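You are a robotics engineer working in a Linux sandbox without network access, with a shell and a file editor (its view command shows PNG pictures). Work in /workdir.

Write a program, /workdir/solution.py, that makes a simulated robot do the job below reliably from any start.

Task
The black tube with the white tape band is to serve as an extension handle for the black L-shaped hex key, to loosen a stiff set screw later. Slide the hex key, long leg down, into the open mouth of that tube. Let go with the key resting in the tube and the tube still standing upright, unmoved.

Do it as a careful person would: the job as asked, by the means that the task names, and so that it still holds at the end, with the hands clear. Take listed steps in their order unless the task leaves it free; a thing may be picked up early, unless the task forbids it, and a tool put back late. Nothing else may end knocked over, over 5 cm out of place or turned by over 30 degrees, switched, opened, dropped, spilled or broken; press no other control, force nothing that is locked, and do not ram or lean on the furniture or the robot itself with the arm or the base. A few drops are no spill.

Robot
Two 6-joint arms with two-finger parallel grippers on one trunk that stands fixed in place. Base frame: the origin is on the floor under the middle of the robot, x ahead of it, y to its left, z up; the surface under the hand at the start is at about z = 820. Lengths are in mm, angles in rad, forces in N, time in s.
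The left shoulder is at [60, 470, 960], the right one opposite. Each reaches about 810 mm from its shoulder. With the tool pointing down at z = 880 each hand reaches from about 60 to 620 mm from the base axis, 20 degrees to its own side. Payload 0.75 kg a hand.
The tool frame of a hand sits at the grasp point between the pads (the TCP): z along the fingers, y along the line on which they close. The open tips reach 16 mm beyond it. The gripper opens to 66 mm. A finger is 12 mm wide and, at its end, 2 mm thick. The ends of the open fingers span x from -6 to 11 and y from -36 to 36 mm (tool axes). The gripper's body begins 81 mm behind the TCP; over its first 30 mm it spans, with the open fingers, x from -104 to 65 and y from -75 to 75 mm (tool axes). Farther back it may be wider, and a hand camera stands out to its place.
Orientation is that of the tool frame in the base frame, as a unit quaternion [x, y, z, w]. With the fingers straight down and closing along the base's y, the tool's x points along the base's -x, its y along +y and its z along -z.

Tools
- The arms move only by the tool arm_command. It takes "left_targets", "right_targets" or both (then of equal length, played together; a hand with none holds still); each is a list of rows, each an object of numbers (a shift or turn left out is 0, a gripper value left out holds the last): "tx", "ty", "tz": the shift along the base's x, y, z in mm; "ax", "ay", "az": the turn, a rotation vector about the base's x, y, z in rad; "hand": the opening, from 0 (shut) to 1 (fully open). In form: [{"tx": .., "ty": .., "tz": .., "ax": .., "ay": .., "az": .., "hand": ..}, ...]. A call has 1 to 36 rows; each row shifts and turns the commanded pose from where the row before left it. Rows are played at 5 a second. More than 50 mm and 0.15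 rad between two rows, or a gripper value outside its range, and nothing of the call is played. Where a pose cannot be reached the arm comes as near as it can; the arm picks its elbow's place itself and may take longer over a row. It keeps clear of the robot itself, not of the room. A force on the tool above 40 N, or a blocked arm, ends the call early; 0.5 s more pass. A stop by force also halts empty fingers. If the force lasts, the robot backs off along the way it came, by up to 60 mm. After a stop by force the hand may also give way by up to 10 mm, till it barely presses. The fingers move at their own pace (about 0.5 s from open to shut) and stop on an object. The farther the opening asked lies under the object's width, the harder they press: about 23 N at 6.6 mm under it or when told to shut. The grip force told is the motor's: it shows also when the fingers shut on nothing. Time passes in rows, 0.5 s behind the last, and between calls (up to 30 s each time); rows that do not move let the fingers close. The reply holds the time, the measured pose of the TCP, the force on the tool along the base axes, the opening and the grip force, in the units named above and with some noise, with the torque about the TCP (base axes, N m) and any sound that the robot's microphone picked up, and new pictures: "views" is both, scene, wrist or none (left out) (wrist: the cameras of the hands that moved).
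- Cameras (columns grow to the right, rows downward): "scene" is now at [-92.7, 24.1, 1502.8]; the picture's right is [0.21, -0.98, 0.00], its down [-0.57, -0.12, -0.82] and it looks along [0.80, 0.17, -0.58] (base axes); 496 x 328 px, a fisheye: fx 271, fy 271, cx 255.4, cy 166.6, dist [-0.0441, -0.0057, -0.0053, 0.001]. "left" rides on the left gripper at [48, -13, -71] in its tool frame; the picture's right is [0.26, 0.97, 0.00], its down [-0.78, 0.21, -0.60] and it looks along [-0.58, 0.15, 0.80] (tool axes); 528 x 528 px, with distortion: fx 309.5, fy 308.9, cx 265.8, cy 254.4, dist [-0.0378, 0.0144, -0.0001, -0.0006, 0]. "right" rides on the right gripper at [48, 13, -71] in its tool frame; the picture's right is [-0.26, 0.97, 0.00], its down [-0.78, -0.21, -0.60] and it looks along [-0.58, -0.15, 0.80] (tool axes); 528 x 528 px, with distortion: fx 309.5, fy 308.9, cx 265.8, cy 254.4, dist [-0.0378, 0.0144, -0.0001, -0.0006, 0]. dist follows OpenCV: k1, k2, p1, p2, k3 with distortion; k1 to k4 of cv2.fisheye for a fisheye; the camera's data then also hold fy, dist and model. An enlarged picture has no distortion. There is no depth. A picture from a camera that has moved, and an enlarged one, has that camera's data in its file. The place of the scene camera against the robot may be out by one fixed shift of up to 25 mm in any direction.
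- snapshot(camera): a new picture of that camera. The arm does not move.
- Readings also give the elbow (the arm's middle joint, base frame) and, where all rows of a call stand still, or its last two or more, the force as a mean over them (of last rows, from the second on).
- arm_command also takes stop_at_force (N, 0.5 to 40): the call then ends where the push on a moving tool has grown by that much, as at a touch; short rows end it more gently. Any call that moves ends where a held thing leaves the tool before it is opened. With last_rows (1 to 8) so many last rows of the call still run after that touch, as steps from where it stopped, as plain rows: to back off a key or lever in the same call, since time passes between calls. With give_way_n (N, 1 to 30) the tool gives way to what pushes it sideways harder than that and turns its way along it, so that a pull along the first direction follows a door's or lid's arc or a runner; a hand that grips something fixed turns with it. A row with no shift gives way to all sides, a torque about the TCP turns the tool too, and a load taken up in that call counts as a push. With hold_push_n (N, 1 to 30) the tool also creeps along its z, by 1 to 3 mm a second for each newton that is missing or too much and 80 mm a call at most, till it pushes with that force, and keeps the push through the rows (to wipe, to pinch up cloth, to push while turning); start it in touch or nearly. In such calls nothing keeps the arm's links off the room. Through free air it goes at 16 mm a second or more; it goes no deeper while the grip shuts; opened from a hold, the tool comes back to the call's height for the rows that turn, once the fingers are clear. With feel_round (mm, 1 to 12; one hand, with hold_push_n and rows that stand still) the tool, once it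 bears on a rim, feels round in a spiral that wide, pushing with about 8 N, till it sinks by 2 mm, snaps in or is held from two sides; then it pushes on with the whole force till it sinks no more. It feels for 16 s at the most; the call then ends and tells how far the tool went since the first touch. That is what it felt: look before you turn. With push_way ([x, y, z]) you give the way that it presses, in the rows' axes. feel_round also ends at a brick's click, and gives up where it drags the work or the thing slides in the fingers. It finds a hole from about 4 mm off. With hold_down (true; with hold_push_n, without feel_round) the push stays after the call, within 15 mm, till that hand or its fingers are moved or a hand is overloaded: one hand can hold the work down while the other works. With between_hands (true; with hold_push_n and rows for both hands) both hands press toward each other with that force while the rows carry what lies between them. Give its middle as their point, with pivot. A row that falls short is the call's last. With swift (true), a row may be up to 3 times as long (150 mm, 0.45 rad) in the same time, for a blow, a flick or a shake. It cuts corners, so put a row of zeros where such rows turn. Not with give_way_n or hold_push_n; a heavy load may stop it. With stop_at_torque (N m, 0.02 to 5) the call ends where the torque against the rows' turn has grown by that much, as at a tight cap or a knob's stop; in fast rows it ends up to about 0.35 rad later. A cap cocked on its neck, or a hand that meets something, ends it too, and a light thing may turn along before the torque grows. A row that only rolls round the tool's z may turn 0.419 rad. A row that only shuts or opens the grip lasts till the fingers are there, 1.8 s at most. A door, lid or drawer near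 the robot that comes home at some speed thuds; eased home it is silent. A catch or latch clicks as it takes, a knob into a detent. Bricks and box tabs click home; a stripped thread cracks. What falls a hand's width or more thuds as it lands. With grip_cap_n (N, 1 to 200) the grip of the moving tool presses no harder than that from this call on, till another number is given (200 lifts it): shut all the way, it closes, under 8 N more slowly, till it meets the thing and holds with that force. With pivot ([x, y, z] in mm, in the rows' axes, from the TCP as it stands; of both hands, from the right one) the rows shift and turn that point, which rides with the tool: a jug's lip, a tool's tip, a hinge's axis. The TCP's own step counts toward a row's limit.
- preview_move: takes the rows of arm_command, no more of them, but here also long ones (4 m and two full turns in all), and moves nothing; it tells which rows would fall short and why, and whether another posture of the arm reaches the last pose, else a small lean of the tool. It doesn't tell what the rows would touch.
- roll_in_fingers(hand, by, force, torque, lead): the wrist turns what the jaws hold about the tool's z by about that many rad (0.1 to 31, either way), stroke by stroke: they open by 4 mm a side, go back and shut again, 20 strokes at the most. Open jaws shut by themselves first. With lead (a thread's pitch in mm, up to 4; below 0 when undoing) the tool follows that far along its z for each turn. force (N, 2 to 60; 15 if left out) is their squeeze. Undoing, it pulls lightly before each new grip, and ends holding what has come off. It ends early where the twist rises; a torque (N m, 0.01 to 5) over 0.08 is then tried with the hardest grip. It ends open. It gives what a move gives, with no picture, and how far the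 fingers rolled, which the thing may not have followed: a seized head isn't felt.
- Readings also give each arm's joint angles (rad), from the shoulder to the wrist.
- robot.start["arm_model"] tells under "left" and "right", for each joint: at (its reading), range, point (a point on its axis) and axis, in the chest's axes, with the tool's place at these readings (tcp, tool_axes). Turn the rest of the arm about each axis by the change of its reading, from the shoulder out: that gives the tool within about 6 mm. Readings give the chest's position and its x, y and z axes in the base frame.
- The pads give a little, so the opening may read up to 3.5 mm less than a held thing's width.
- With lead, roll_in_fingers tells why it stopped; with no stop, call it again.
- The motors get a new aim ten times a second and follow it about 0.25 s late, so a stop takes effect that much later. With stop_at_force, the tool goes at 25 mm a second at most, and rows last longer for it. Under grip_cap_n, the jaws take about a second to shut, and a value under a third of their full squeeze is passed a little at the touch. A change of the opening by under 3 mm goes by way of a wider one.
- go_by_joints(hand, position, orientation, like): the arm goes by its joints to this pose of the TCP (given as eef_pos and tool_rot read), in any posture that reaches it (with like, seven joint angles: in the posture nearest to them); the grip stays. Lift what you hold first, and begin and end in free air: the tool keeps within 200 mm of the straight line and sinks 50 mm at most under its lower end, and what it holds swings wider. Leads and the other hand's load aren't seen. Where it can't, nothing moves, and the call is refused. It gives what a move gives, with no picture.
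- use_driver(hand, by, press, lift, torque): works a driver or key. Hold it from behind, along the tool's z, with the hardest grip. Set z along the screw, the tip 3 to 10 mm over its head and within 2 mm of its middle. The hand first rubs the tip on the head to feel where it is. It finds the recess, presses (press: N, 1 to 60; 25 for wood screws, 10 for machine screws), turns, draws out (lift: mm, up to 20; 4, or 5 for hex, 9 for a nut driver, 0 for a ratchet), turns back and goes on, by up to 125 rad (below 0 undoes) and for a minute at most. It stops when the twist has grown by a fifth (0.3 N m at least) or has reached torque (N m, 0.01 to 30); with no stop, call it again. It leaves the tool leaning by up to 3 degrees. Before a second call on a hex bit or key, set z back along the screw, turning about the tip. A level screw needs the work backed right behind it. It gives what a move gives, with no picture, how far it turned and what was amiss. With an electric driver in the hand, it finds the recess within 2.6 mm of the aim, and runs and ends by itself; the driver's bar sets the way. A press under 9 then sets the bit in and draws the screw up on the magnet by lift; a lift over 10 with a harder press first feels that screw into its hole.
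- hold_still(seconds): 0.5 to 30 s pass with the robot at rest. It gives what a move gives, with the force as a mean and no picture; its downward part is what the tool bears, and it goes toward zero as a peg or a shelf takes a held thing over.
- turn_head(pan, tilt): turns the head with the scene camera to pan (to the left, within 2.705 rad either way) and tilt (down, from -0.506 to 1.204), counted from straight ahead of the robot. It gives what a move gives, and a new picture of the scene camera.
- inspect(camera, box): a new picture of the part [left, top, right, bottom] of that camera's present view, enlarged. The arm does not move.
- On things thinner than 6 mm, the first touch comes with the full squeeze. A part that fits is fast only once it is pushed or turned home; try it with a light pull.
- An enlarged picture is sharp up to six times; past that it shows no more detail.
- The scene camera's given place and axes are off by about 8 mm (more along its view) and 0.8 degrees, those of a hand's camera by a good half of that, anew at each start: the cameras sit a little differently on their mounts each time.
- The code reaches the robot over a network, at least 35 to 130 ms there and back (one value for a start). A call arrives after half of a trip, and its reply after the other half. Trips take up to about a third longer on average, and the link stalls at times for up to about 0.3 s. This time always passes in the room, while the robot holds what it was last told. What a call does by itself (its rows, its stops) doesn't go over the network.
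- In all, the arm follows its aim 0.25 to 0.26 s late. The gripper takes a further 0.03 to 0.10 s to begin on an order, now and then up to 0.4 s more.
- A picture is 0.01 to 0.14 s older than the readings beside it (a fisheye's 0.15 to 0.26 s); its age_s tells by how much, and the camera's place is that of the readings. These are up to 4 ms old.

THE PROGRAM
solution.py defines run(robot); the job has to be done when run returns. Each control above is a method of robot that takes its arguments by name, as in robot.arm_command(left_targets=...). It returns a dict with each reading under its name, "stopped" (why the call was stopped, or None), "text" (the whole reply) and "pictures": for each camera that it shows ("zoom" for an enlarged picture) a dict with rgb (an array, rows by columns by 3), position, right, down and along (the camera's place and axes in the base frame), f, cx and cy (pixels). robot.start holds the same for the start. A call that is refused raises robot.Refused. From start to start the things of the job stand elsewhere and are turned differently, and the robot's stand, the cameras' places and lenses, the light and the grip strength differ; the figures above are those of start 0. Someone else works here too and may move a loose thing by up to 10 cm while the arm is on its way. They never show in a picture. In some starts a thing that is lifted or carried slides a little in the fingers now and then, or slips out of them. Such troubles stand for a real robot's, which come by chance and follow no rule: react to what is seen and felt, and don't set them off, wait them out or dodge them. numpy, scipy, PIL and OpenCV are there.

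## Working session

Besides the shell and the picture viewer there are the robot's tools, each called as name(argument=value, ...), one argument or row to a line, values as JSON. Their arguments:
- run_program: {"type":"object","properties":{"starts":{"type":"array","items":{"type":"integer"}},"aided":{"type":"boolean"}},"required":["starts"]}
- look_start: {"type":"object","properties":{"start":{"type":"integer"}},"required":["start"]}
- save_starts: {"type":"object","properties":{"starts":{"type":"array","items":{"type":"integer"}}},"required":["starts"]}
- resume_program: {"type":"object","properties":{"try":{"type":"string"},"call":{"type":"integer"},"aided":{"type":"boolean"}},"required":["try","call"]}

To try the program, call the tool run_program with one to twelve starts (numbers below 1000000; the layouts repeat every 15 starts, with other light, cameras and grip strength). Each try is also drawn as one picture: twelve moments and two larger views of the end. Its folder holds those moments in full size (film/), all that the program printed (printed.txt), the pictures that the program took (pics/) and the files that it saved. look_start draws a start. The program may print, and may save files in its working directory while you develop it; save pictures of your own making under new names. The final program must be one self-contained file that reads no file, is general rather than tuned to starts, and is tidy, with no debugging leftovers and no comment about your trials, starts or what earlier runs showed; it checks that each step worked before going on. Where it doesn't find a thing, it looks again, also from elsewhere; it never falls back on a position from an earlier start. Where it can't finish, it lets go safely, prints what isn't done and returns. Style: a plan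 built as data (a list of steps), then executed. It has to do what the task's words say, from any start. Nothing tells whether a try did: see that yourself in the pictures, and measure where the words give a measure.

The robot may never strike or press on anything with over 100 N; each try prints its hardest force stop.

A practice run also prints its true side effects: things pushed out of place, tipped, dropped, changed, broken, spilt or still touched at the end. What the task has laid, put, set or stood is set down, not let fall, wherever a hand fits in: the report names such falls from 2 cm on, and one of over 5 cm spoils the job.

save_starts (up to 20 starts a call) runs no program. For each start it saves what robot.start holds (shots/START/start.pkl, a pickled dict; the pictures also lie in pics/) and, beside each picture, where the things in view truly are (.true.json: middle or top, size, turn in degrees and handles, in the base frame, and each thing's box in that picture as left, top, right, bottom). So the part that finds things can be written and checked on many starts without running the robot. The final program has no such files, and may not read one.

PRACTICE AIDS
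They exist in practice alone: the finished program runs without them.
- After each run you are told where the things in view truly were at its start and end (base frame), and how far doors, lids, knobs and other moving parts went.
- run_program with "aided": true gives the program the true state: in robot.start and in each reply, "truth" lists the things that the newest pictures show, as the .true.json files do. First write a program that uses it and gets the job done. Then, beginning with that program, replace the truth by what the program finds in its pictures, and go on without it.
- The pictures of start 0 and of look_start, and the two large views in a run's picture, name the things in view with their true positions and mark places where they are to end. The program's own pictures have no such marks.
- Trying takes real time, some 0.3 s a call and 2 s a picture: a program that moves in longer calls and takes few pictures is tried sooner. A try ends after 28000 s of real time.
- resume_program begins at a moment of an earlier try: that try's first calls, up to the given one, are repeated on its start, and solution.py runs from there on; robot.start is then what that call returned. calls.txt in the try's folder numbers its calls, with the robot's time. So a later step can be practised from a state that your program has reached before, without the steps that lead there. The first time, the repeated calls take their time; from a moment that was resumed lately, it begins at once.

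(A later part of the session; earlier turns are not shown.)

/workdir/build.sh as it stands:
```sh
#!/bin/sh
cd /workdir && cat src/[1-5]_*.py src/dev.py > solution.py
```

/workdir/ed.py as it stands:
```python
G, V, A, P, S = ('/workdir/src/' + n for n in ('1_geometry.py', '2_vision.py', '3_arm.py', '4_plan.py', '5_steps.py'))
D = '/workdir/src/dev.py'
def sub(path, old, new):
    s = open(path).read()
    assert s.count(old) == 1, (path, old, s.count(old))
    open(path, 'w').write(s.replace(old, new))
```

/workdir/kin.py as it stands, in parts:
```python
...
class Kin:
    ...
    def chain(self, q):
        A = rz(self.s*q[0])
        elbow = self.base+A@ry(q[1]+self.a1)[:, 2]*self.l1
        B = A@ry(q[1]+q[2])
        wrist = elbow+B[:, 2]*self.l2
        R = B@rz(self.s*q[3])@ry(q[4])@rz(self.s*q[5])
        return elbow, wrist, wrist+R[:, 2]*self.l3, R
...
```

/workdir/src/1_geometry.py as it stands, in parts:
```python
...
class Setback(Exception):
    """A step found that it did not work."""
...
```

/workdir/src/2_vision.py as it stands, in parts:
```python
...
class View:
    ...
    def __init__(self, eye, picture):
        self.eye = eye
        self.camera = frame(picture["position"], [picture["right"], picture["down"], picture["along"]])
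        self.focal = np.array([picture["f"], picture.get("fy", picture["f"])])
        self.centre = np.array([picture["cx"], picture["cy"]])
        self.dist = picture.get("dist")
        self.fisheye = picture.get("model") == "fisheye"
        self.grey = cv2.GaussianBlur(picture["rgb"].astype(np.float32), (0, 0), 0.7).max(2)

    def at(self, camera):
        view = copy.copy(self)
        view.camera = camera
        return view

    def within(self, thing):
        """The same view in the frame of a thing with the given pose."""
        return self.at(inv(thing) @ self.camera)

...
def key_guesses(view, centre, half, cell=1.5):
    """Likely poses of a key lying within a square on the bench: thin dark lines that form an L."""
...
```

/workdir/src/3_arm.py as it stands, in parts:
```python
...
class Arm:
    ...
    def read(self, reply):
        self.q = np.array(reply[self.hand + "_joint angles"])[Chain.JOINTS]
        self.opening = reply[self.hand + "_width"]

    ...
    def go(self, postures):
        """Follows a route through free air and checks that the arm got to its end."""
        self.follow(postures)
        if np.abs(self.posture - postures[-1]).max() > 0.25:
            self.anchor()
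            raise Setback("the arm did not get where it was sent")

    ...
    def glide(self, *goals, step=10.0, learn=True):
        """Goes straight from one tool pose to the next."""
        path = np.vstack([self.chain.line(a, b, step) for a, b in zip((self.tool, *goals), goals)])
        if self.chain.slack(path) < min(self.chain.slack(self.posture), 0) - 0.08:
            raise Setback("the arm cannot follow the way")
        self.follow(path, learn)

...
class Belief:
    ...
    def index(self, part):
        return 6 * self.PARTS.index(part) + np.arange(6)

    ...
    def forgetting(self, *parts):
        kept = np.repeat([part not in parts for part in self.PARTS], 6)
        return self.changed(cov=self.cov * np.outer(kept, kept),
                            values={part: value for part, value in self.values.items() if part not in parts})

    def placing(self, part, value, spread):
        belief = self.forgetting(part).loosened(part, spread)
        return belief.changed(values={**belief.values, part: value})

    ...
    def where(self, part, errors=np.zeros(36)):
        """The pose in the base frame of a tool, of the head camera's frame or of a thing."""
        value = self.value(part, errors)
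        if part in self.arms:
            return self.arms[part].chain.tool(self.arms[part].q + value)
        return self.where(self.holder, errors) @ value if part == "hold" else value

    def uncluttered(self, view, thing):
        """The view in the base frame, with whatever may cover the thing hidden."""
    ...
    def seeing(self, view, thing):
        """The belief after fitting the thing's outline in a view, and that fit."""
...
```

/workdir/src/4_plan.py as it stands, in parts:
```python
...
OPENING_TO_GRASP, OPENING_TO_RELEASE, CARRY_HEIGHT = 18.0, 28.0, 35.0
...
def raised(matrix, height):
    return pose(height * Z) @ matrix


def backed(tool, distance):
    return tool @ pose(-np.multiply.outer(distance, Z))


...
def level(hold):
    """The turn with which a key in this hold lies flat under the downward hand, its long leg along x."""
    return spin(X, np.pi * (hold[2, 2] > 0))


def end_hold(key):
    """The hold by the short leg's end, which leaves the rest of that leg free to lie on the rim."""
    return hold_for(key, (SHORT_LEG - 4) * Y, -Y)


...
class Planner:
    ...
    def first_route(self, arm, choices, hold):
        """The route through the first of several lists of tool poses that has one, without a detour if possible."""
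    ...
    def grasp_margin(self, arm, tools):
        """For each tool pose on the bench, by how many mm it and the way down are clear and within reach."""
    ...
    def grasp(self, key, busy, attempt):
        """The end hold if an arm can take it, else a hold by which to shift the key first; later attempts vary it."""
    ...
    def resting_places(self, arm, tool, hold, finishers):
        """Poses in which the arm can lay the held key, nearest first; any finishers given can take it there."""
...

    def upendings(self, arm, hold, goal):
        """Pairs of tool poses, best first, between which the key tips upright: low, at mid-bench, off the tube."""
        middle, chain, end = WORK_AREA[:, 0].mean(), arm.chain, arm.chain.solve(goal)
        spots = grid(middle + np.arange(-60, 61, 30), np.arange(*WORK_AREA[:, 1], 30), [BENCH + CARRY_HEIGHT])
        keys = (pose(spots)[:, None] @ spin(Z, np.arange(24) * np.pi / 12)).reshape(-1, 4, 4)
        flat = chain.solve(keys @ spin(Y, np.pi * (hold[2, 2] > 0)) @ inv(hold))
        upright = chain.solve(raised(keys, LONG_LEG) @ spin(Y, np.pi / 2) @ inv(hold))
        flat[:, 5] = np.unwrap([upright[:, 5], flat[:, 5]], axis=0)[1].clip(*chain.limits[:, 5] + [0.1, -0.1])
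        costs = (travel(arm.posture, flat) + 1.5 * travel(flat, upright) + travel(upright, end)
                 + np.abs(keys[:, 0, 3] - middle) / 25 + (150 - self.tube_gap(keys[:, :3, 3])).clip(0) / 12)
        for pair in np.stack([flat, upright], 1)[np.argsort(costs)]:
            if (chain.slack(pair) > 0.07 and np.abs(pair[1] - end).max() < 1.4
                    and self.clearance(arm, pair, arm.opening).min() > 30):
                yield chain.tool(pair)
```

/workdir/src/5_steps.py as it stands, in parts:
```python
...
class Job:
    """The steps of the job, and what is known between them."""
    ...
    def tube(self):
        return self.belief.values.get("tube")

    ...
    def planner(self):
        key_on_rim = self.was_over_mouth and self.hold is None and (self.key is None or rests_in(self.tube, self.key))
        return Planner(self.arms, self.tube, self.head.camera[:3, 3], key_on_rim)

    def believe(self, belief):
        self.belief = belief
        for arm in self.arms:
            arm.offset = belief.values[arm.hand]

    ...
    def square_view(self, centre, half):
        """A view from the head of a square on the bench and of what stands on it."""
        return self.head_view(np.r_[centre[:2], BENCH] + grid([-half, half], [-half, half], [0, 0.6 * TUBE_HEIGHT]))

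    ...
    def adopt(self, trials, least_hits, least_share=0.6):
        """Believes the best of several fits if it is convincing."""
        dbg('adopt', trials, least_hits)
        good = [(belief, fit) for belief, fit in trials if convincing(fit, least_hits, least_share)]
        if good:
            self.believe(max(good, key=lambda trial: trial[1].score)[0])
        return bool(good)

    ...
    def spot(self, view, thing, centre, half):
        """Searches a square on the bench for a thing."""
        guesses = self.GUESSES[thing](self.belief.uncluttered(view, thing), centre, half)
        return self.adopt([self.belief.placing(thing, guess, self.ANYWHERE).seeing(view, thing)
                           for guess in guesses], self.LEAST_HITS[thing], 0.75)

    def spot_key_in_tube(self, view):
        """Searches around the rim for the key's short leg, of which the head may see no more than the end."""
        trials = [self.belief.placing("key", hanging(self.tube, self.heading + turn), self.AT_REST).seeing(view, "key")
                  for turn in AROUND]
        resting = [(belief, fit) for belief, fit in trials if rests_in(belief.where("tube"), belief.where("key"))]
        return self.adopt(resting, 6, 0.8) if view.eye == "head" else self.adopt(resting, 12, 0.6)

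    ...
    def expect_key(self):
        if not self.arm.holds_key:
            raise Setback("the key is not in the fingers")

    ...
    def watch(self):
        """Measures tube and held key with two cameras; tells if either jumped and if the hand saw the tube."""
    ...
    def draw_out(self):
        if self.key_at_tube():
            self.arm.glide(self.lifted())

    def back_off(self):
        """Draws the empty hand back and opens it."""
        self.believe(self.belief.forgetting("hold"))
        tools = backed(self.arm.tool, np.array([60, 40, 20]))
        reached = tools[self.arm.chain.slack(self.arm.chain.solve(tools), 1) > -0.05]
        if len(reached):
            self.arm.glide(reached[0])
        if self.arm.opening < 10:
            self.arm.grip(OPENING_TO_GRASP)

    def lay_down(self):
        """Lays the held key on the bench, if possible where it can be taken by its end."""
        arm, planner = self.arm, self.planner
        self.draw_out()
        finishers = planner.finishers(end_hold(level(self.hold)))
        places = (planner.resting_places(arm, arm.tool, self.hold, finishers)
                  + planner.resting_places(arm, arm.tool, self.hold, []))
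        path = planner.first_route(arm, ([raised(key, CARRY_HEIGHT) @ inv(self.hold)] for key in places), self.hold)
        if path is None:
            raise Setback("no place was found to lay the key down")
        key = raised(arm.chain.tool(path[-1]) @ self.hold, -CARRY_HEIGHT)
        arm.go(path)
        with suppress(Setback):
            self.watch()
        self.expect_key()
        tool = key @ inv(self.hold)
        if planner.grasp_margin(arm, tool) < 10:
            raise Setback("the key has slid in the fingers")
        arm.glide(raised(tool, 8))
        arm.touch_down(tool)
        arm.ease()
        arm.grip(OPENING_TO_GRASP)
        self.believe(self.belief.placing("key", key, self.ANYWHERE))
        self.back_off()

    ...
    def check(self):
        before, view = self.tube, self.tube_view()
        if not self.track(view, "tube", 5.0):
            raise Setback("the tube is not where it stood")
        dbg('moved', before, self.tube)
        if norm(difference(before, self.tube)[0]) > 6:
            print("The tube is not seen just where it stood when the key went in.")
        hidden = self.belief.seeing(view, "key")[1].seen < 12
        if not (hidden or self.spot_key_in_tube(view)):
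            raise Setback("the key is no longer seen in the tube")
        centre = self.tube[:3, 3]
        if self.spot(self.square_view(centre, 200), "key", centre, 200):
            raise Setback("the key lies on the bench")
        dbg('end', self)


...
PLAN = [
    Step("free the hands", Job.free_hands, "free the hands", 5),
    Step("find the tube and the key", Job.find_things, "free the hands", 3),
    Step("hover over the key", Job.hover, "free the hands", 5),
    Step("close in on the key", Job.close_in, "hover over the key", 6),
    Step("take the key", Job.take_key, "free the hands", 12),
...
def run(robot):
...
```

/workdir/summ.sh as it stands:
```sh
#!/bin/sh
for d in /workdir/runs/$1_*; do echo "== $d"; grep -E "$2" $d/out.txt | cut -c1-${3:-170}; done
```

View /workdir/tmp/m.png

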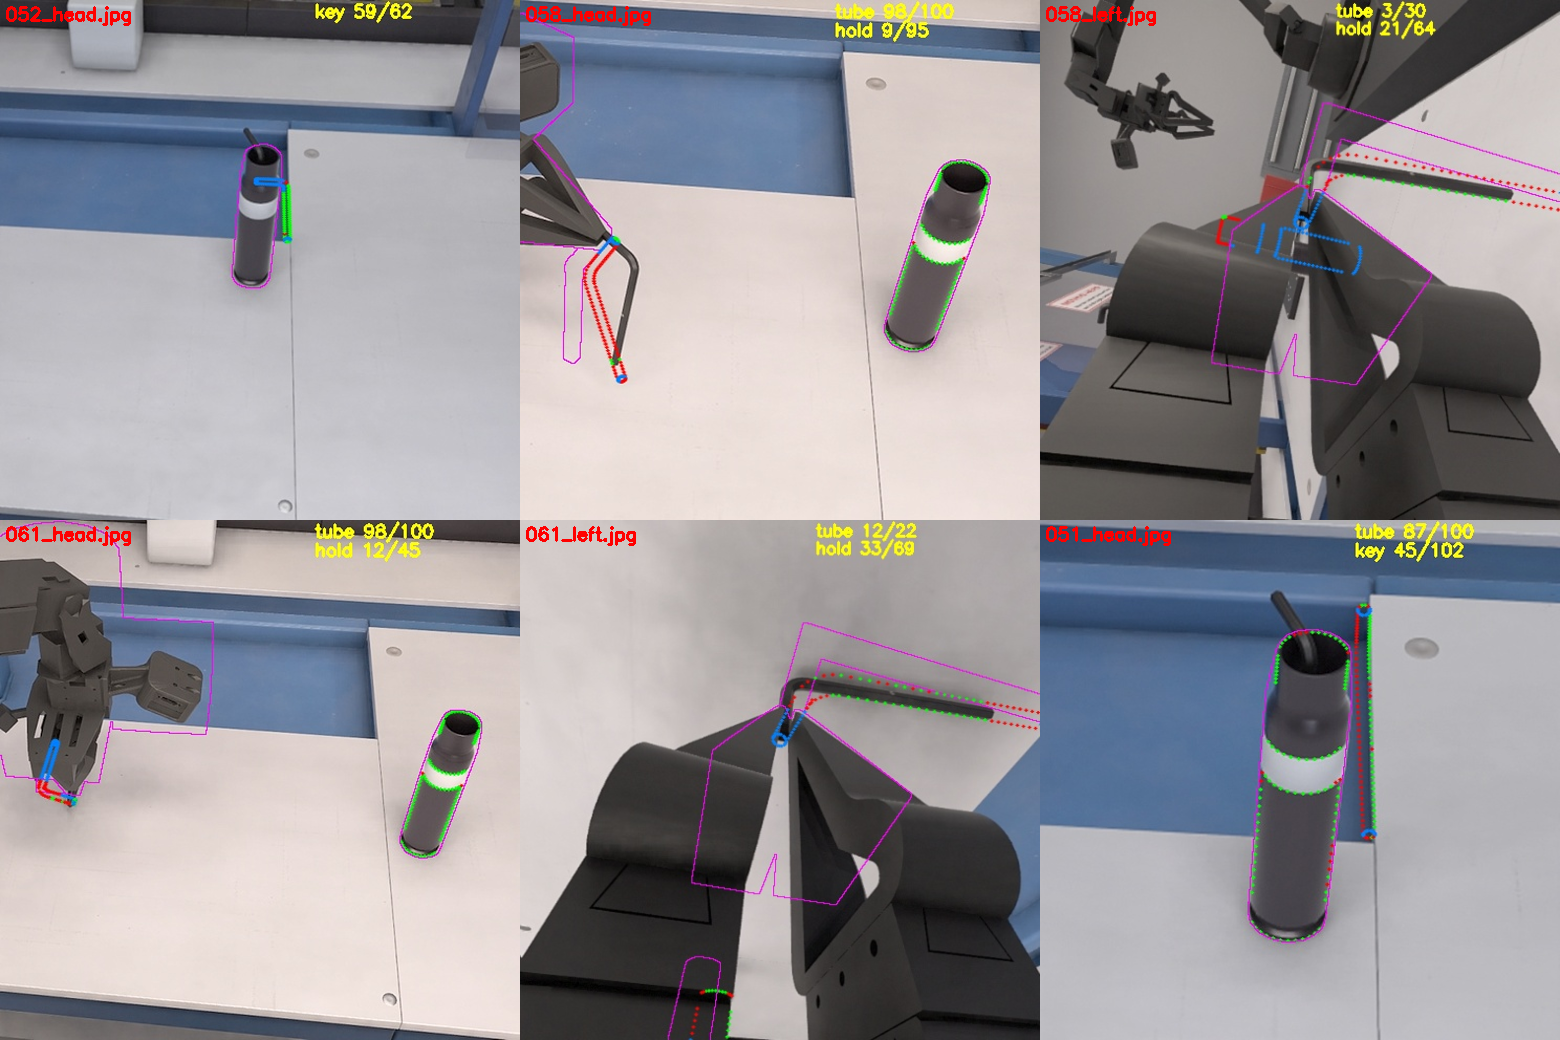

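```bash
cd /workdir && python - <<'E'
from ed import *
sub(V, '''        self.grey = cv2.GaussianBlur(picture["rgb"].astype(np.float32), (0, 0), 0.7).max(2)
''', '''        self.rgb = cv2.GaussianBlur(picture["rgb"].astype(np.float32), (0, 0), 0.7)
        self.grey = self.rgb.max(2)
''')
sub(V, '''    def within(self, thing):
''', '''    def showing(self, grey):
        view = copy.copy(self)
        view.grey = grey
        return view

    def within(self, thing):
''')
sub(V, '''        view = copy.copy(self)
        view.grey = np.where(cv2.dilate(mask, np.ones((5, 5), np.uint8)), np.nan, self.grey)
        return view
''', '''        return self.showing(np.where(cv2.dilate(mask, np.ones((5, 5), np.uint8)), np.nan, self.grey))

    def colourless(self):
        """The same view with all hidden that is coloured, and so neither the grey bench top nor the black key."""
        rgb = cv2.blur(self.rgb, (3, 3))
        return self.showing(np.where(np.ptp(rgb, axis=2) > 0.3 * rgb.max(2) + 10, np.nan, self.grey))
''')
sub(V, '''        view = copy.copy(self)
        view.grey = cv2.morphologyEx(np.nan_to_num(self.grey, nan=255), cv2.MORPH_OPEN, disc) + 0 * self.grey
        return view
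''', '''        return self.showing(cv2.morphologyEx(np.nan_to_num(self.grey, nan=255), cv2.MORPH_OPEN, disc) + 0 * self.grey)
''')
sub(S, '''        guesses = self.GUESSES[thing](''', '''        view = view.colourless() if thing == "key" else view
        guesses = self.GUESSES[thing](''')
sub(S, '''        self.believe(self.belief.forgetting("hold"))
        tools = backed(''', '''        tools = backed(''')
sub(S, '''            self.arm.glide(reached[0])
''', '''            self.arm.glide(reached[0])
        self.believe(self.belief.forgetting("hold"))
''')
sub(S, '''        arm, planner = self.arm, self.planner
        self.draw_out()
        finishers = planner.finishers(end_hold(level(self.hold)))
        places = (planner.resting_places(arm, arm.tool, self.hold, finishers)
                  + planner.resting_places(arm, arm.tool, self.hold, []))
        path = planner.first_route(arm, ([raised(key, CARRY_HEIGHT) @ inv(self.hold)] for key in places), self.hold)
        if path is None:
            raise Setback("no place was found to lay the key down")
        key = raised(arm.chain.tool(path[-1]) @ self.hold, -CARRY_HEIGHT)
        arm.go(path)
        with suppress(Setback):
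            self.watch()
        self.expect_key()
        tool = key @ inv(self.hold)
        if planner.grasp_margin(arm, tool) < 10:
            raise Setback("the key has slid in the fingers")
        arm.glide(raised(tool, 8))
''', '''        arm, planner = self.arm, self.planner
        self.draw_out()
        path, hold = planner.way_to_rest(arm, [self.hold, self.grasp.hold])
        key = raised(arm.chain.tool(path[-1]) @ hold, -CARRY_HEIGHT)
        arm.go(path)
        with suppress(Setback):
            self.watch()
        self.expect_key()
        tool = key @ inv(self.hold)
        if planner.grasp_margin(arm, tool) < 10:
            tool = key @ inv(hold)
        arm.glide(raised(tool, 8))
''')
sub(P, '''    def upendings(self''', '''    def way_to_rest(self, arm, holds):
        """A route to just above a resting place, and the first of the holds for which there is one."""
        for hold in holds:
            finishers = self.finishers(end_hold(level(hold)))
            keys = [key for takers in (finishers, []) for key in self.resting_places(arm, arm.tool, hold, takers)]
            path = self.first_route(arm, ([raised(key, CARRY_HEIGHT) @ inv(hold)] for key in keys), hold)
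            if path is not None:
                return path, hold
        raise Setback("no place was found to lay the key down")

    def upendings(self''')
sub(S, '''        hidden = self.belief.seeing(view, "key")[1].seen < 12
        if not (hidden or self.spot_key_in_tube(view)):
            raise Setback("the key is no longer seen in the tube")
        centre = self.tube[:3, 3]
        if self.spot(self.square_view(centre, 200), "key", centre, 200):
            raise Setback("the key lies on the bench")
''', '''        centre, hidden = self.tube[:3, 3], self.belief.seeing(view, "key")[1].seen < 12
        if hidden and self.spot(self.square_view(centre, 200), "key", centre, 200):
            raise Setback("the key lies on the bench")
        if not hidden and not self.spot_key_in_tube(view):
            raise Setback("the key is no longer seen in the tube")
''')
E
cat > o22.py <<'E'
# replays logged runs; for every key search prints best hits/seen with and without the colour mask
exec(open('dev_off.py').read())
dbg = lambda *a: None
class Replay:
    class Refused(Exception): pass
    def __init__(s, log): s.log, s.start, s.i = log, log[0][2], 0
    def __getattr__(s, name):
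        def call(**kw):
            s.i += 1
            if name != 'arm_command':
                while s.i < len(s.log) and s.log[s.i][0] == 'arm_command': s.i += 1
            elif s.i < len(s.log) and s.log[s.i][0] != name: s.i -= 1
            if s.i >= min(len(s.log), LIMIT) or s.log[s.i][0] != name: raise KeyboardInterrupt(f'{s.i} {name}')
            return s.log[s.i][2]
        return call
_spot = Job.spot
def spot(self, view, thing, centre, half):
    if thing == 'key':
        r = []
        for v in (view, view.colourless()):
            fits = [self.belief.placing(thing, g, self.ANYWHERE).seeing(v, thing)[1] for g in key_guesses(self.belief.uncluttered(v, thing), centre, half)]
            r.append(' '.join('%d/%d' % (f.hits, f.seen) for f in sorted(fits, key=lambda f: -f.score)))
        OUT.append('%d%s [%s -> %s]' % (RB.i, view.eye[0], *r))
    return _spot(self, view, thing, centre, half)
Job.spot = spot
_check = Job.check
def check(self):
    c = self.tube[:3, 3]; _check(self); self.spot(self.square_view(c, 200), 'key', c, 200)
PLAN[-1] = PLAN[-1]._replace(action=check)
_print = print; LIMIT = int(sys.argv[1])
for n in sys.argv[2:]:
    OUT = []; RB = Replay(pickle.load(open(f'runs/{n}/log.pkl', 'rb'))); print = lambda *a: None
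    try: run(RB)
    except KeyboardInterrupt as e: pass
    _print(n, *OUT)
E
(timeout 500 python o22.py 53 028_start41 028_start34 028_start32 028_start38 > tmp/a.txt &  timeout 500 python o22.py 12 027_start24 027_start29 027_start31 028_start33 028_start35 028_start36 028_start37 028_start39 028_start40 028_start42 028_start43 > tmp/b.txt; wait); cat tmp/a.txt tmp/b.txt
```

```text
028_start41 7h [102/102 66/102 63/102 -> 102/102 33/60 32/63] 11h [102/102 31/59 26/46 -> 102/102 4/59 6/60] 52h [57/70 57/70 48/53 -> ]
028_start34 7h [102/102 62/102 34/102 -> 102/102 33/102 30/102] 11h [102/102 64/102 63/102 -> 102/102 64/102 63/102]
028_start32 7h [102/102 67/102 64/102 -> 102/102 32/48 31/57] 11h [102/102 63/102 19/33 -> 102/102 14/59 5/79] 51h [ -> 30/51 31/52 27/62]
028_start38 7h [102/102 75/105 66/102 -> 90/90 57/57 57/57] 11h [102/102 71/105 65/102 -> 89/89 54/57 54/57] 52h [32/105 31/105 -> 32/98 30/102 14/17]
027_start24 7h [105/105 67/105 66/105 -> 105/105 66/105 61/80] 11h [105/105 64/105 64/105 -> 105/105 64/105 55/80]
027_start29 7h [105/105 67/108 64/105 -> 105/105 67/108 66/105] 11h [105/105 67/108 63/105 -> 105/105 45/102 30/92]
027_start31 7h [105/105 65/102 65/105 -> 105/105 27/40 27/32] 11h [105/105 65/102 64/105 -> 105/105 65/102 64/105]
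028_start33 7h [102/102 67/102 64/102 -> 102/102 31/49 12/44] 11h [102/102 30/102 30/73 -> 102/102 30/73 30/79]
028_start35 7h [108/108 68/108 60/83 -> 108/108 10/49 12/81] 11h [108/108 65/108 56/83 -> 108/108 65/108 56/83]
028_start36 7h [102/102 67/102 63/102 -> 102/102 66/102 18/23]
028_start37 7h [96/105 65/102 65/102 -> 96/105 24/58 0/1] 11h [99/102 37/84 33/70 -> 99/102 1/38 0/0]
028_start39 7h [105/105 71/105 67/102 -> 104/104 55/71 30/46] 11h [105/105 66/105 64/105 -> 105/105 64/105 58/82]
028_start40 7h [105/105 69/102 67/105 -> 105/105 32/87 26/70] 11h [105/105 66/105 66/102 -> 105/105 66/105 66/102]
028_start42 7h [102/102 67/102 65/102 -> 102/102 67/102 65/102] 11h [102/102 66/102 63/102 -> 102/102 66/102 63/102]
028_start43 7h [76/76 76/76 35/54 -> 76/76 76/76 27/65] 11h [77/77 77/77 77/77 -> 77/77 77/77 77/77]
```

```bash
cd /workdir && python - <<'E'
from ed import *
sub(S, '''        view = view.colourless() if thing == "key" else view
        guesses = self.GUESSES[thing](self.belief.uncluttered(view, thing), centre, half)
        return self.adopt([self.belief.placing(thing, guess, self.ANYWHERE).seeing(view, thing)
                           for guess in guesses], self.LEAST_HITS[thing], 0.75)
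''', '''        trials = [self.belief.placing(thing, guess, self.ANYWHERE).seeing(view, thing)
                  for guess in self.GUESSES[thing](self.belief.uncluttered(view, thing), centre, half)]
        least_hits, grey = self.LEAST_HITS[thing], view.colourless()
        on_bench = [(belief, fit) for belief, fit in trials
                    if thing == "tube" or belief.seeing(grey, thing)[1].hits >= least_hits]
        return self.adopt(on_bench, least_hits, 0.75)
''')
E
python - <<'E'
s = open('/workdir/o22.py').read()
a = s.index("    if thing == 'key':"); b = s.index("Job.spot = spot")
s = s[:a] + """    if thing == 'key':
        tr = [self.belief.placing(thing, g, self.ANYWHERE).seeing(view, thing) for g in key_guesses(self.belief.uncluttered(view, thing), centre, half)]
        OUT.append('%d%s [%s]' % (RB.i, view.eye[0], ' '.join('%d/%d(%d)' % (f.hits, f.seen, b.seeing(view.colourless(), 'key')[1].hits) for b, f in sorted(tr, key=lambda t: -t[1].score))))
    return _spot(self, view, thing, centre, half)
""" + s[b:]
open('/workdir/o22.py', 'w').write(s)
E
(timeout 500 python o22.py 53 028_start41  > tmp/a.txt &  timeout 500 python o22.py 12 028_start38 028_start39 028_start43 027_start29 > tmp/b.txt; wait); cat tmp/a.txt tmp/b.txt; ./build.sh
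```

```text
028_start41 7h [102/102(102) 66/102(66) 63/102(63)] 11h [102/102(102) 31/59(16) 26/46(22)] 52h [57/70(0) 57/70(0) 48/53(0)]
028_start38 7h [102/102(90) 75/105(57) 66/102(54)] 11h [102/102(91) 72/105(55) 64/105(54)]
028_start39 7h [105/105(104) 71/105(71) 67/102(67)] 11h [105/105(105) 66/105(66) 64/105(64)]
028_start43 7h [76/76(76) 76/76(76) 35/54(35)] 11h [77/77(77) 77/77(77) 77/77(77)]
027_start29 7h [105/105(105) 67/108(67) 64/105(63)] 11h [105/105(105) 67/108(67) 63/105(62)]
```

run_program(
  starts=[44,45,46,47,48,49,50,51,52,53,54,55],
)

```text
start 44: the program ran to its end; ended at 176 s after 123 calls; force stops 0; side effects: none; picture: runs/029_start44/film.png
truly, at the start (base frame, mm): hex key middle [283.0, 220.0, 822.0], turned -51.0 degrees; short tube top [312.0, 61.0, 831.0], turned -128.0 degrees; white-taped tube middle [312.0, 61.0, 896.0], turned -128.0 degrees; red cap middle [311.0, 679.0, 830.0], turned -90.0 degrees; red cap middle [358.0, 705.0, 830.0], turned -90.0 degrees; red cap middle [311.0, 725.0, 830.0], turned -90.0 degrees; cap tray middle [335.0, 725.0, 829.0], turned -90.0 degrees; emergency stop button middle [607.0, 690.0, 905.0], slid to 0.0 (shut 0.0, open 8.0); red cap middle [358.0, 751.0, 830.0], turned -90.0 degrees; red cap middle [311.0, 771.0, 830.0], turned -90.0 degrees
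truly, at the end (base frame, mm): hex key middle [330.0, 54.0, 931.0], turned 156.0 degrees; short tube top [312.0, 61.0, 831.0], turned -128.0 degrees; gauge plunger middle [550.0, -450.0, 1096.0], slid to -0.0 (shut 0.0, open 45.0); red cap middle [311.0, 679.0, 830.0], turned -90.0 degrees; red cap middle [561.0, -592.0, 987.0], turned -90.0 degrees; check scale middle [335.0, -680.0, 829.0], turned -90.0 degrees; red cap middle [358.0, 705.0, 830.0], turned -90.0 degrees; red cap middle [311.0, 725.0, 830.0], turned -90.0 degrees; check scale tare button middle [249.0, -735.0, 839.0], slid to -0.0 (shut 0.0, open 2.0); red cap middle [561.0, -654.0, 987.0], turned -20.0 degrees; cap tray middle [335.0, 725.0, 829.0], turned -90.0 degrees; capped black tube middle [561.0, -592.0, 908.0], turned -90.0 degrees; red cap middle [358.0, 751.0, 830.0], turned -90.0 degrees; red cap middle [311.0, 771.0, 830.0], turned -90.0 degrees; capped black tube middle [561.0, -654.0, 908.0], turned -20.0 degrees; red cap middle [561.0, -716.0, 987.0], turned 50.0 degrees
truly, parts that move: emergency stop button slides from 0 (shut) to 8 (open) mm: 0 at the start, 0 to 0 on the way, 0 at the end; gauge plunger slides from 0 (shut) to 45 (open) mm: -0 at the start, -0 to -0 on the way, -0 at the end; reset button slides from 0 (shut) to 4 (open) mm: -0 at the start, -0 to -0 on the way, -0 at the end; check scale tare button slides from 0 (shut) to 2 (open) mm: -0 at the start, -0 to -0 on the way, -0 at the end

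start 45: the program ran to its end; ended at 85 s after 50 calls; force stops 0; side effects: none; picture: runs/029_start45/film.png
truly, at the start (base frame, mm): hex key middle [345.0, 95.0, 822.0], turned -23.0 degrees; short tube top [427.0, -85.0, 831.0], turned 129.0 degrees; white-taped tube middle [427.0, -85.0, 896.0], turned 129.0 degrees; gauge plunger middle [600.0, -500.0, 1096.0], slid to -0.0 (shut 0.0, open 45.0)
truly, at the end (base frame, mm): hex key middle [447.0, -86.0, 931.0], turned -180.0 degrees; short tube top [427.0, -85.0, 831.0], turned 129.0 degrees; red cap middle [361.0, 629.0, 830.0], turned -90.0 degrees; gauge plunger middle [600.0, -500.0, 1096.0], slid to -0.0 (shut 0.0, open 45.0); red cap middle [361.0, 675.0, 830.0], turned -90.0 degrees; red cap middle [408.0, 655.0, 830.0], turned -90.0 degrees; cap tray middle [385.0, 675.0, 829.0], turned -90.0 degrees; red cap middle [361.0, 721.0, 830.0], turned -90.0 degrees; red cap middle [408.0, 701.0, 830.0], turned -90.0 degrees; check scale middle [385.0, -730.0, 829.0], turned -90.0 degrees; red cap middle [611.0, -642.0, 987.0], turned -90.0 degrees; check scale tare button middle [299.0, -785.0, 839.0], slid to -0.0 (shut 0.0, open 2.0); white-taped tube middle [427.0, -85.0, 896.0], turned 129.0 degrees; capped black tube middle [611.0, -642.0, 908.0], turned -90.0 degrees
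truly, parts that move: gauge plunger slides from 0 (shut) to 45 (open) mm: -0 at the start, -0 to -0 on the way, -0 at the end; reset button slides from 0 (shut) to 4 (open) mm: -0 at the start, -0 to -0 on the way, -0 at the end; check scale tare button slides from 0 (shut) to 2 (open) mm: -0 at the start, -0 to -0 on the way, -0 at the end

start 46: the program ran to its end; ended at 83 s after 50 calls; force stops 0; side effects: none; picture: runs/029_start46/film.png
truly, at the start (base frame, mm): hex key middle [396.0, 77.0, 822.0], turned 14.0 degrees; short tube top [285.0, -98.0, 831.0], turned -88.0 degrees; white-taped tube middle [285.0, -98.0, 896.0], turned -88.0 degrees
truly, at the end (base frame, mm): hex key middle [303.0, -109.0, 931.0], turned 147.0 degrees; short tube top [285.0, -98.0, 831.0], turned -88.0 degrees; red cap middle [311.0, 579.0, 830.0], turned -90.0 degrees; red cap middle [311.0, 625.0, 830.0], turned -90.0 degrees; red cap middle [358.0, 605.0, 830.0], turned -90.0 degrees; gauge plunger middle [550.0, -550.0, 1096.0], slid to -0.0 (shut 0.0, open 45.0); cap tray middle [335.0, 625.0, 829.0], turned -90.0 degrees; red cap middle [358.0, 651.0, 830.0], turned -90.0 degrees; red cap middle [311.0, 671.0, 830.0], turned -90.0 degrees; rubber stamp middle [440.0, 722.0, 859.0], turned -90.0 degrees; red cap middle [561.0, -692.0, 987.0], turned -90.0 degrees; white-taped tube middle [285.0, -98.0, 896.0], turned -88.0 degrees; emergency stop button middle [607.0, 590.0, 905.0], slid to 0.0 (shut 0.0, open 8.0); check scale middle [335.0, -780.0, 829.0], turned -90.0 degrees; capped black tube middle [561.0, -692.0, 908.0], turned -90.0 degrees; red cap middle [561.0, -754.0, 987.0], turned -20.0 degrees
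truly, parts that move: emergency stop button slides from 0 (shut) to 8 (open) mm: 0 at the start, 0 to 0 on the way, 0 at the end; gauge plunger slides from 0 (shut) to 45 (open) mm: -0 at the start, -0 to -0 on the way, -0 at the end; reset button slides from 0 (shut) to 4 (open) mm: -0 at the start, -0 to -0 on the way, -0 at the end

start 47: the program ran to its end; ended at 188 s after 124 calls; force stops 0; side effects: none; picture: runs/029_start47/film.png
truly, at the start (base frame, mm): hex key middle [343.0, 117.0, 822.0], turned 126.0 degrees; short tube top [376.0, -3.0, 831.0], turned -70.0 degrees; white-taped tube middle [376.0, -3.0, 896.0], turned -70.0 degrees
truly, at the end (base frame, mm): hex key middle [397.0, -9.0, 931.0], turned 166.0 degrees; short tube top [376.0, -3.0, 831.0], turned -70.0 degrees; red cap middle [361.0, 629.0, 830.0], turned -90.0 degrees; gauge plunger middle [600.0, -500.0, 1096.0], slid to -0.0 (shut 0.0, open 45.0); red cap middle [361.0, 675.0, 830.0], turned -90.0 degrees; red cap middle [408.0, 655.0, 830.0], turned -90.0 degrees; cap tray middle [385.0, 675.0, 829.0], turned -90.0 degrees; red cap middle [361.0, 721.0, 830.0], turned -90.0 degrees; red cap middle [408.0, 701.0, 830.0], turned -90.0 degrees; check scale middle [385.0, -730.0, 829.0], turned -90.0 degrees; red cap middle [611.0, -642.0, 987.0], turned -90.0 degrees; check scale tare button middle [299.0, -785.0, 839.0], slid to -0.0 (shut 0.0, open 2.0); capped black tube middle [611.0, -642.0, 908.0], turned -90.0 degrees; red cap middle [611.0, -704.0, 987.0], turned -20.0 degrees
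truly, parts that move: gauge plunger slides from 0 (shut) to 45 (open) mm: -0 at the start, -0 to -0 on the way, -0 at the end; check scale tare button slides from 0 (shut) to 2 (open) mm: -0 at the start, -0 to -0 on the way, -0 at the end; reset button slides from 0 (shut) to 4 (open) mm: -0 at the start, -0 to -0 on the way, -0 at the end

start 48: the program ran to its end; ended at 80 s after 49 calls; force stops 0; side effects: none; picture: runs/029_start48/film.png
truly, at the start (base frame, mm): hex key middle [370.0, 273.0, 822.0], turned -16.0 degrees; short tube top [409.0, -141.0, 831.0], turned -174.0 degrees; white-taped tube middle [409.0, -141.0, 896.0], turned -174.0 degrees; gauge plunger middle [550.0, -450.0, 1096.0], slid to -0.0 (shut 0.0, open 45.0)
truly, at the end (base frame, mm): hex key middle [429.0, -141.0, 931.0], turned 173.0 degrees; short tube top [409.0, -141.0, 831.0], turned -174.0 degrees; gauge plunger middle [550.0, -450.0, 1096.0], slid to -0.0 (shut 0.0, open 45.0); red cap middle [311.0, 679.0, 830.0], turned -90.0 degrees; red cap middle [561.0, -592.0, 987.0], turned -90.0 degrees; check scale middle [335.0, -680.0, 829.0], turned -90.0 degrees; red cap middle [358.0, 705.0, 830.0], turned -90.0 degrees; red cap middle [311.0, 725.0, 830.0], turned -90.0 degrees; check scale tare button middle [249.0, -735.0, 839.0], slid to -0.0 (shut 0.0, open 2.0); red cap middle [561.0, -654.0, 987.0], turned -20.0 degrees; cap tray middle [335.0, 725.0, 829.0], turned -90.0 degrees; capped black tube middle [561.0, -592.0, 908.0], turned -90.0 degrees; red cap middle [358.0, 751.0, 830.0], turned -90.0 degrees; white-taped tube middle [409.0, -141.0, 896.0], turned -174.0 degrees; red cap middle [311.0, 771.0, 830.0], turned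 -90.0 degrees; capped black tube middle [561.0, -654.0, 908.0], turned -20.0 degrees
truly, parts that move: gauge plunger slides from 0 (shut) to 45 (open) mm: -0 at the start, -0 to -0 on the way, -0 at the end; outfeed guard slides from 0 (shut) to 380 (open) mm: 0 at the start, 0 to 0 on the way, 0 at the end; reset button slides from 0 (shut) to 4 (open) mm: -0 at the start, -0 to -0 on the way, -0 at the end; check scale tare button slides from 0 (shut) to 2 (open) mm: -0 at the start, -0 to -0 on the way, -0 at the end

start 49: the program ran to its end; ended at 84 s after 50 calls; force stops 0; side effects: none; picture: runs/029_start49/film.png
truly, at the start (base frame, mm): hex key middle [381.0, 233.0, 822.0], turned -31.0 degrees; short tube top [539.0, -46.0, 831.0], turned -85.0 degrees; white-taped tube middle [539.0, -46.0, 896.0], turned -85.0 degrees; red cap middle [361.0, 629.0, 830.0], turned -90.0 degrees
truly, at the end (base frame, mm): hex key middle [556.0, -36.0, 931.0], turned -159.0 degrees; short tube top [539.0, -46.0, 831.0], turned -85.0 degrees; red cap middle [361.0, 629.0, 830.0], turned -90.0 degrees; red cap middle [361.0, 675.0, 830.0], turned -90.0 degrees; gauge plunger middle [600.0, -500.0, 1096.0], slid to -0.0 (shut 0.0, open 45.0); red cap middle [408.0, 655.0, 830.0], turned -90.0 degrees; cap tray middle [385.0, 675.0, 829.0], turned -90.0 degrees; red cap middle [361.0, 721.0, 830.0], turned -90.0 degrees; red cap middle [408.0, 701.0, 830.0], turned -90.0 degrees; check scale middle [385.0, -730.0, 829.0], turned -90.0 degrees; red cap middle [611.0, -642.0, 987.0], turned -90.0 degrees; check scale tare button middle [299.0, -785.0, 839.0], slid to -0.0 (shut 0.0, open 2.0)
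truly, parts that move: gauge plunger slides from 0 (shut) to 45 (open) mm: -0 at the start, -0 to -0 on the way, -0 at the end; reset button slides from 0 (shut) to 4 (open) mm: -0 at the start, -0 to -0 on the way, -0 at the end; check scale tare button slides from 0 (shut) to 2 (open) mm: -0 at the start, -0 to -0 on the way, -0 at the end

start 50: the program ran to its end; ended at 123 s after 79 calls; force stops 0; side effects: none; picture: runs/029_start50/film.png
truly, at the start (base frame, mm): hex key middle [447.0, 214.0, 822.0], turned -161.0 degrees; short tube top [418.0, 129.0, 831.0], turned 77.0 degrees; white-taped tube middle [418.0, 129.0, 896.0], turned 77.0 degrees
truly, at the end (base frame, mm): hex key middle [438.0, 134.0, 931.0], turned -167.0 degrees; short tube top [418.0, 129.0, 831.0], turned 77.0 degrees; gauge plunger middle [600.0, -450.0, 1096.0], slid to -0.0 (shut 0.0, open 45.0); red cap middle [361.0, 679.0, 830.0], turned -90.0 degrees; check scale middle [385.0, -680.0, 829.0], turned -90.0 degrees; red cap middle [361.0, 725.0, 830.0], turned -90.0 degrees; check scale tare button middle [299.0, -735.0, 839.0], slid to -0.0 (shut 0.0, open 2.0); red cap middle [408.0, 705.0, 830.0], turned -90.0 degrees; cap tray middle [385.0, 725.0, 829.0], turned -90.0 degrees; red cap middle [611.0, -592.0, 987.0], turned -90.0 degrees; white-taped tube middle [418.0, 129.0, 896.0], turned 77.0 degrees; red cap middle [408.0, 751.0, 830.0], turned -90.0 degrees; red cap middle [361.0, 771.0, 830.0], turned -90.0 degrees; red cap middle [611.0, -654.0, 987.0], turned -20.0 degrees; capped black tube middle [611.0, -592.0, 908.0], turned -90.0 degrees
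truly, parts that move: reset button slides from 0 (shut) to 4 (open) mm: -0 at the start, -0 to -0 on the way, -0 at the end; gauge plunger slides from 0 (shut) to 45 (open) mm: -0 at the start, -0 to -0 on the way, -0 at the end; emergency stop button slides from 0 (shut) to 8 (open) mm: 0 at the start, 0 to 0 on the way, 0 at the end; check scale tare button slides from 0 (shut) to 2 (open) mm: -0 at the start, -0 to -0 on the way, -0 at the end

start 51: the program ran to its end; ended at 126 s after 76 calls; force stops 0; side effects: none; picture: runs/029_start51/film.png
truly, at the start (base frame, mm): hex key middle [294.0, 21.0, 822.0], turned 57.0 degrees; short tube top [465.0, -178.0, 831.0], turned 142.0 degrees; white-taped tube middle [465.0, -178.0, 896.0], turned 142.0 degrees; gauge plunger middle [550.0, -500.0, 1096.0], slid to -0.0 (shut 0.0, open 45.0)
truly, at the end (base frame, mm): hex key middle [484.0, -172.0, 931.0], turned -169.0 degrees; short tube top [465.0, -178.0, 831.0], turned 142.0 degrees; gauge plunger middle [550.0, -500.0, 1096.0], slid to -0.0 (shut 0.0, open 45.0); red cap middle [311.0, 629.0, 830.0], turned -90.0 degrees; red cap middle [358.0, 655.0, 830.0], turned -90.0 degrees; red cap middle [311.0, 675.0, 830.0], turned -90.0 degrees; cap tray middle [335.0, 675.0, 829.0], turned -90.0 degrees; red cap middle [358.0, 701.0, 830.0], turned -90.0 degrees; red cap middle [311.0, 721.0, 830.0], turned -90.0 degrees; red cap middle [561.0, -642.0, 987.0], turned -90.0 degrees; check scale middle [335.0, -730.0, 829.0], turned -90.0 degrees; white-taped tube middle [465.0, -178.0, 896.0], turned 142.0 degrees; capped black tube middle [561.0, -642.0, 908.0], turned -90.0 degrees; red cap middle [561.0, -704.0,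 987.0], turned -20.0 degrees; emergency stop button middle [607.0, 640.0, 905.0], slid to 0.0 (shut 0.0, open 8.0); rubber stamp middle [440.0, 772.0, 859.0], turned -90.0 degrees
truly, parts that move: gauge plunger slides from 0 (shut) to 45 (open) mm: -0 at the start, -0 to -0 on the way, -0 at the end; emergency stop button slides from 0 (shut) to 8 (open) mm: 0 at the start, 0 to 0 on the way, 0 at the end; reset button slides from 0 (shut) to 4 (open) mm: -0 at the start, -0 to -0 on the way, -0 at the end

start 52: the program ran to its end; ended at 129 s after 77 calls; force stops 0; side effects: none; picture: runs/029_start52/film.png
truly, at the start (base frame, mm): hex key middle [370.0, 143.0, 822.0], turned -3.0 degrees; short tube top [479.0, 132.0, 831.0], turned 6.0 degrees; white-taped tube middle [479.0, 132.0, 896.0], turned 6.0 degrees
truly, at the end (base frame, mm): hex key middle [495.0, 144.0, 931.0], turned -144.0 degrees; short tube top [479.0, 132.0, 831.0], turned 6.0 degrees; gauge plunger middle [600.0, -450.0, 1096.0], slid to -0.0 (shut 0.0, open 45.0); red cap middle [361.0, 679.0, 830.0], turned -90.0 degrees; check scale middle [385.0, -680.0, 829.0], turned -90.0 degrees; check scale tare button middle [299.0, -735.0, 839.0], slid to -0.0 (shut 0.0, open 2.0); red cap middle [361.0, 725.0, 830.0], turned -90.0 degrees; red cap middle [408.0, 705.0, 830.0], turned -90.0 degrees; cap tray middle [385.0, 725.0, 829.0], turned -90.0 degrees; red cap middle [611.0, -592.0, 987.0], turned -90.0 degrees; red cap middle [361.0, 771.0, 830.0], turned -90.0 degrees; red cap middle [408.0, 751.0, 830.0], turned -90.0 degrees; red cap middle [611.0, -654.0, 987.0], turned -20.0 degrees; capped black tube middle [611.0, -592.0, 908.0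], turned -90.0 degrees; white-taped tube middle [479.0, 132.0, 896.0], turned 6.0 degrees
truly, parts that move: gauge plunger slides from 0 (shut) to 45 (open) mm: -0 at the start, -0 to -0 on the way, -0 at the end; emergency stop button slides from 0 (shut) to 8 (open) mm: 0 at the start, 0 to 0 on the way, 0 at the end; check scale tare button slides from 0 (shut) to 2 (open) mm: -0 at the start, -0 to -0 on the way, -0 at the end

start 53: the program ran to its end; ended at 78 s after 50 calls; force stops 0; side effects: none; picture: runs/029_start53/film.png
truly, at the start (base frame, mm): hex key middle [514.0, 182.0, 822.0], turned 173.0 degrees; short tube top [322.0, -21.0, 831.0], turned 92.0 degrees; white-taped tube middle [322.0, -21.0, 896.0], turned 92.0 degrees
truly, at the end (base frame, mm): hex key middle [340.0, -31.0, 931.0], turned 149.0 degrees; short tube top [322.0, -21.0, 831.0], turned 92.0 degrees; gauge plunger middle [550.0, -500.0, 1096.0], slid to -0.0 (shut 0.0, open 45.0); red cap middle [311.0, 629.0, 830.0], turned -90.0 degrees; red cap middle [358.0, 655.0, 830.0], turned -90.0 degrees; red cap middle [311.0, 675.0, 830.0], turned -90.0 degrees; cap tray middle [335.0, 675.0, 829.0], turned -90.0 degrees; red cap middle [358.0, 701.0, 830.0], turned -90.0 degrees; red cap middle [311.0, 721.0, 830.0], turned -90.0 degrees; red cap middle [561.0, -642.0, 987.0], turned -90.0 degrees; check scale middle [335.0, -730.0, 829.0], turned -90.0 degrees; capped black tube middle [561.0, -642.0, 908.0], turned -90.0 degrees; emergency stop button middle [607.0, 640.0, 905.0], slid to 0.0 (shut 0.0, open 8.0); rubber stamp middle [440.0, 772.0, 859.0], turned -90.0 degrees; capped black tube middle [561.0, -704.0, 908.0], turned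 -20.0 degrees
truly, parts that move: reset button slides from 0 (shut) to 4 (open) mm: -0 at the start, -0 to -0 on the way, -0 at the end; emergency stop button slides from 0 (shut) to 8 (open) mm: 0 at the start, 0 to 0 on the way, 0 at the end; gauge plunger slides from 0 (shut) to 45 (open) mm: -0 at the start, -0 to -0 on the way, -0 at the end

start 54: the program ran to its end; ended at 129 s after 80 calls; force stops 0; side effects: none; picture: runs/029_start54/film.png
truly, at the start (base frame, mm): hex key middle [546.0, 147.0, 822.0], turned -9.0 degrees; short tube top [433.0, 5.0, 831.0], turned 49.0 degrees; white-taped tube middle [433.0, 5.0, 896.0], turned 49.0 degrees
truly, at the end (base frame, mm): hex key middle [452.0, 10.0, 931.0], turned -162.0 degrees; short tube top [433.0, 5.0, 831.0], turned 49.0 degrees; gauge plunger middle [600.0, -450.0, 1096.0], slid to -0.0 (shut 0.0, open 45.0); red cap middle [361.0, 679.0, 830.0], turned -90.0 degrees; check scale middle [385.0, -680.0, 829.0], turned -90.0 degrees; red cap middle [361.0, 725.0, 830.0], turned -90.0 degrees; red cap middle [408.0, 705.0, 830.0], turned -90.0 degrees; check scale tare button middle [299.0, -735.0, 839.0], slid to -0.0 (shut 0.0, open 2.0); cap tray middle [385.0, 725.0, 829.0], turned -90.0 degrees; red cap middle [611.0, -592.0, 987.0], turned -90.0 degrees; red cap middle [408.0, 751.0, 830.0], turned -90.0 degrees; red cap middle [361.0, 771.0, 830.0], turned -90.0 degrees; red cap middle [611.0, -654.0, 987.0], turned -20.0 degrees; capped black tube middle [611.0, -592.0, 908.0], turned -90.0 degrees
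truly, parts that move: reset button slides from 0 (shut) to 4 (open) mm: -0 at the start, -0 to -0 on the way, -0 at the end; gauge plunger slides from 0 (shut) to 45 (open) mm: -0 at the start, -0 to -0 on the way, -0 at the end; check scale tare button slides from 0 (shut) to 2 (open) mm: -0 at the start, -0 to -0 on the way, -0 at the end

start 55: the program ran to its end; ended at 100 s after 63 calls; force stops 0; side effects: none; picture: runs/029_start55/film.png
truly, at the start (base frame, mm): hex key middle [404.0, 237.0, 822.0], turned 43.0 degrees; short tube top [436.0, -158.0, 831.0], turned 151.0 degrees; white-taped tube middle [436.0, -158.0, 896.0], turned 151.0 degrees; gauge plunger middle [550.0, -500.0, 1096.0], slid to -0.0 (shut 0.0, open 45.0)
truly, at the end (base frame, mm): hex key middle [456.0, -155.0, 931.0], turned -177.0 degrees; short tube top [436.0, -158.0, 831.0], turned 151.0 degrees; gauge plunger middle [550.0, -500.0, 1096.0], slid to -0.0 (shut 0.0, open 45.0); red cap middle [311.0, 629.0, 830.0], turned -90.0 degrees; red cap middle [358.0, 655.0, 830.0], turned -90.0 degrees; red cap middle [311.0, 675.0, 830.0], turned -90.0 degrees; cap tray middle [335.0, 675.0, 829.0], turned -90.0 degrees; red cap middle [358.0, 701.0, 830.0], turned -90.0 degrees; red cap middle [311.0, 721.0, 830.0], turned -90.0 degrees; red cap middle [561.0, -642.0, 987.0], turned -90.0 degrees; check scale middle [335.0, -730.0, 829.0], turned -90.0 degrees; white-taped tube middle [436.0, -158.0, 896.0], turned 151.0 degrees; capped black tube middle [561.0, -642.0, 908.0], turned -90.0 degrees; red cap middle [561.0, -704.0, 987.0], turned -20.0 degrees; emergency stop button middle [607.0, 640.0, 905.0], slid to 0.0 (shut 0.0, open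 8.0); rubber stamp middle [440.0, 772.0, 859.0], turned -90.0 degrees
truly, parts that move: gauge plunger slides from 0 (shut) to 45 (open) mm: -0 at the start, -0 to -0 on the way, -0 at the end; emergency stop button slides from 0 (shut) to 8 (open) mm: 0 at the start, 0 to 0 on the way, 0 at the end; reset button slides from 0 (shut) to 4 (open) mm: -0 at the start, -0 to -0 on the way, -0 at the end; dose dial turns from 0 (shut) to 90 (open) degrees: 0 at the start, 0 to 0 on the way, 0 at the end
```

```bash
cd /workdir && ./summ.sh 029 "^Setback|Done|Not done|not seen|Trace" 130
```

```text
== /workdir/runs/029_start44
Setback at 'take the key': the key is not in the fingers.
Setback at 'free the hands': stopped in row 3 (left hand): the held thing left the tool; the commanded pose is now the measured on
Setback at 'take the key': the key sits too near the fingertips.
Setback at 'free the hands': stopped in row 1 (left hand): the held thing left the tool; the commanded pose is now the measured on
Setback at 'turn the key upright': stopped in row 26 (left hand): the held thing left the tool; the commanded pose is now the meas
Done: the key hangs in the upright tube.
== /workdir/runs/029_start45
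Done: the key hangs in the upright tube.
== /workdir/runs/029_start46
Done: the key hangs in the upright tube.
== /workdir/runs/029_start47
Setback at 'turn the key upright': stopped in row 1 (left hand): the held thing left the tool; the commanded pose is now the measu
Setback at 'close in on the key': the key has been moved.
Done: the key hangs in the upright tube.
== /workdir/runs/029_start48
Done: the key hangs in the upright tube.
== /workdir/runs/029_start49
Done: the key hangs in the upright tube.
== /workdir/runs/029_start50
Done: the key hangs in the upright tube.
== /workdir/runs/029_start51
Setback at 'take the key': stopped in row 7 (left hand): the held thing left the tool; the commanded pose is now the measured one.
Done: the key hangs in the upright tube.
== /workdir/runs/029_start52
Done: the key hangs in the upright tube.
== /workdir/runs/029_start53
Done: the key hangs in the upright tube.
== /workdir/runs/029_start54
Done: the key hangs in the upright tube.
== /workdir/runs/029_start55
Setback at 'close in on the key': the key has been moved.
Done: the key hangs in the upright tube.
```

```bash
cd /workdir && ./build.sh && cat >> solution.py <<'E'
TEST = dict(drops=1, steps=[['hang the key beside the tube', 'aim at the mouth', 'aim at the mouth', 'slide the key in'][np.random.default_rng().integers(4)]], least=4, share=(0.2, 1))
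E
```

```text
(no output)
```

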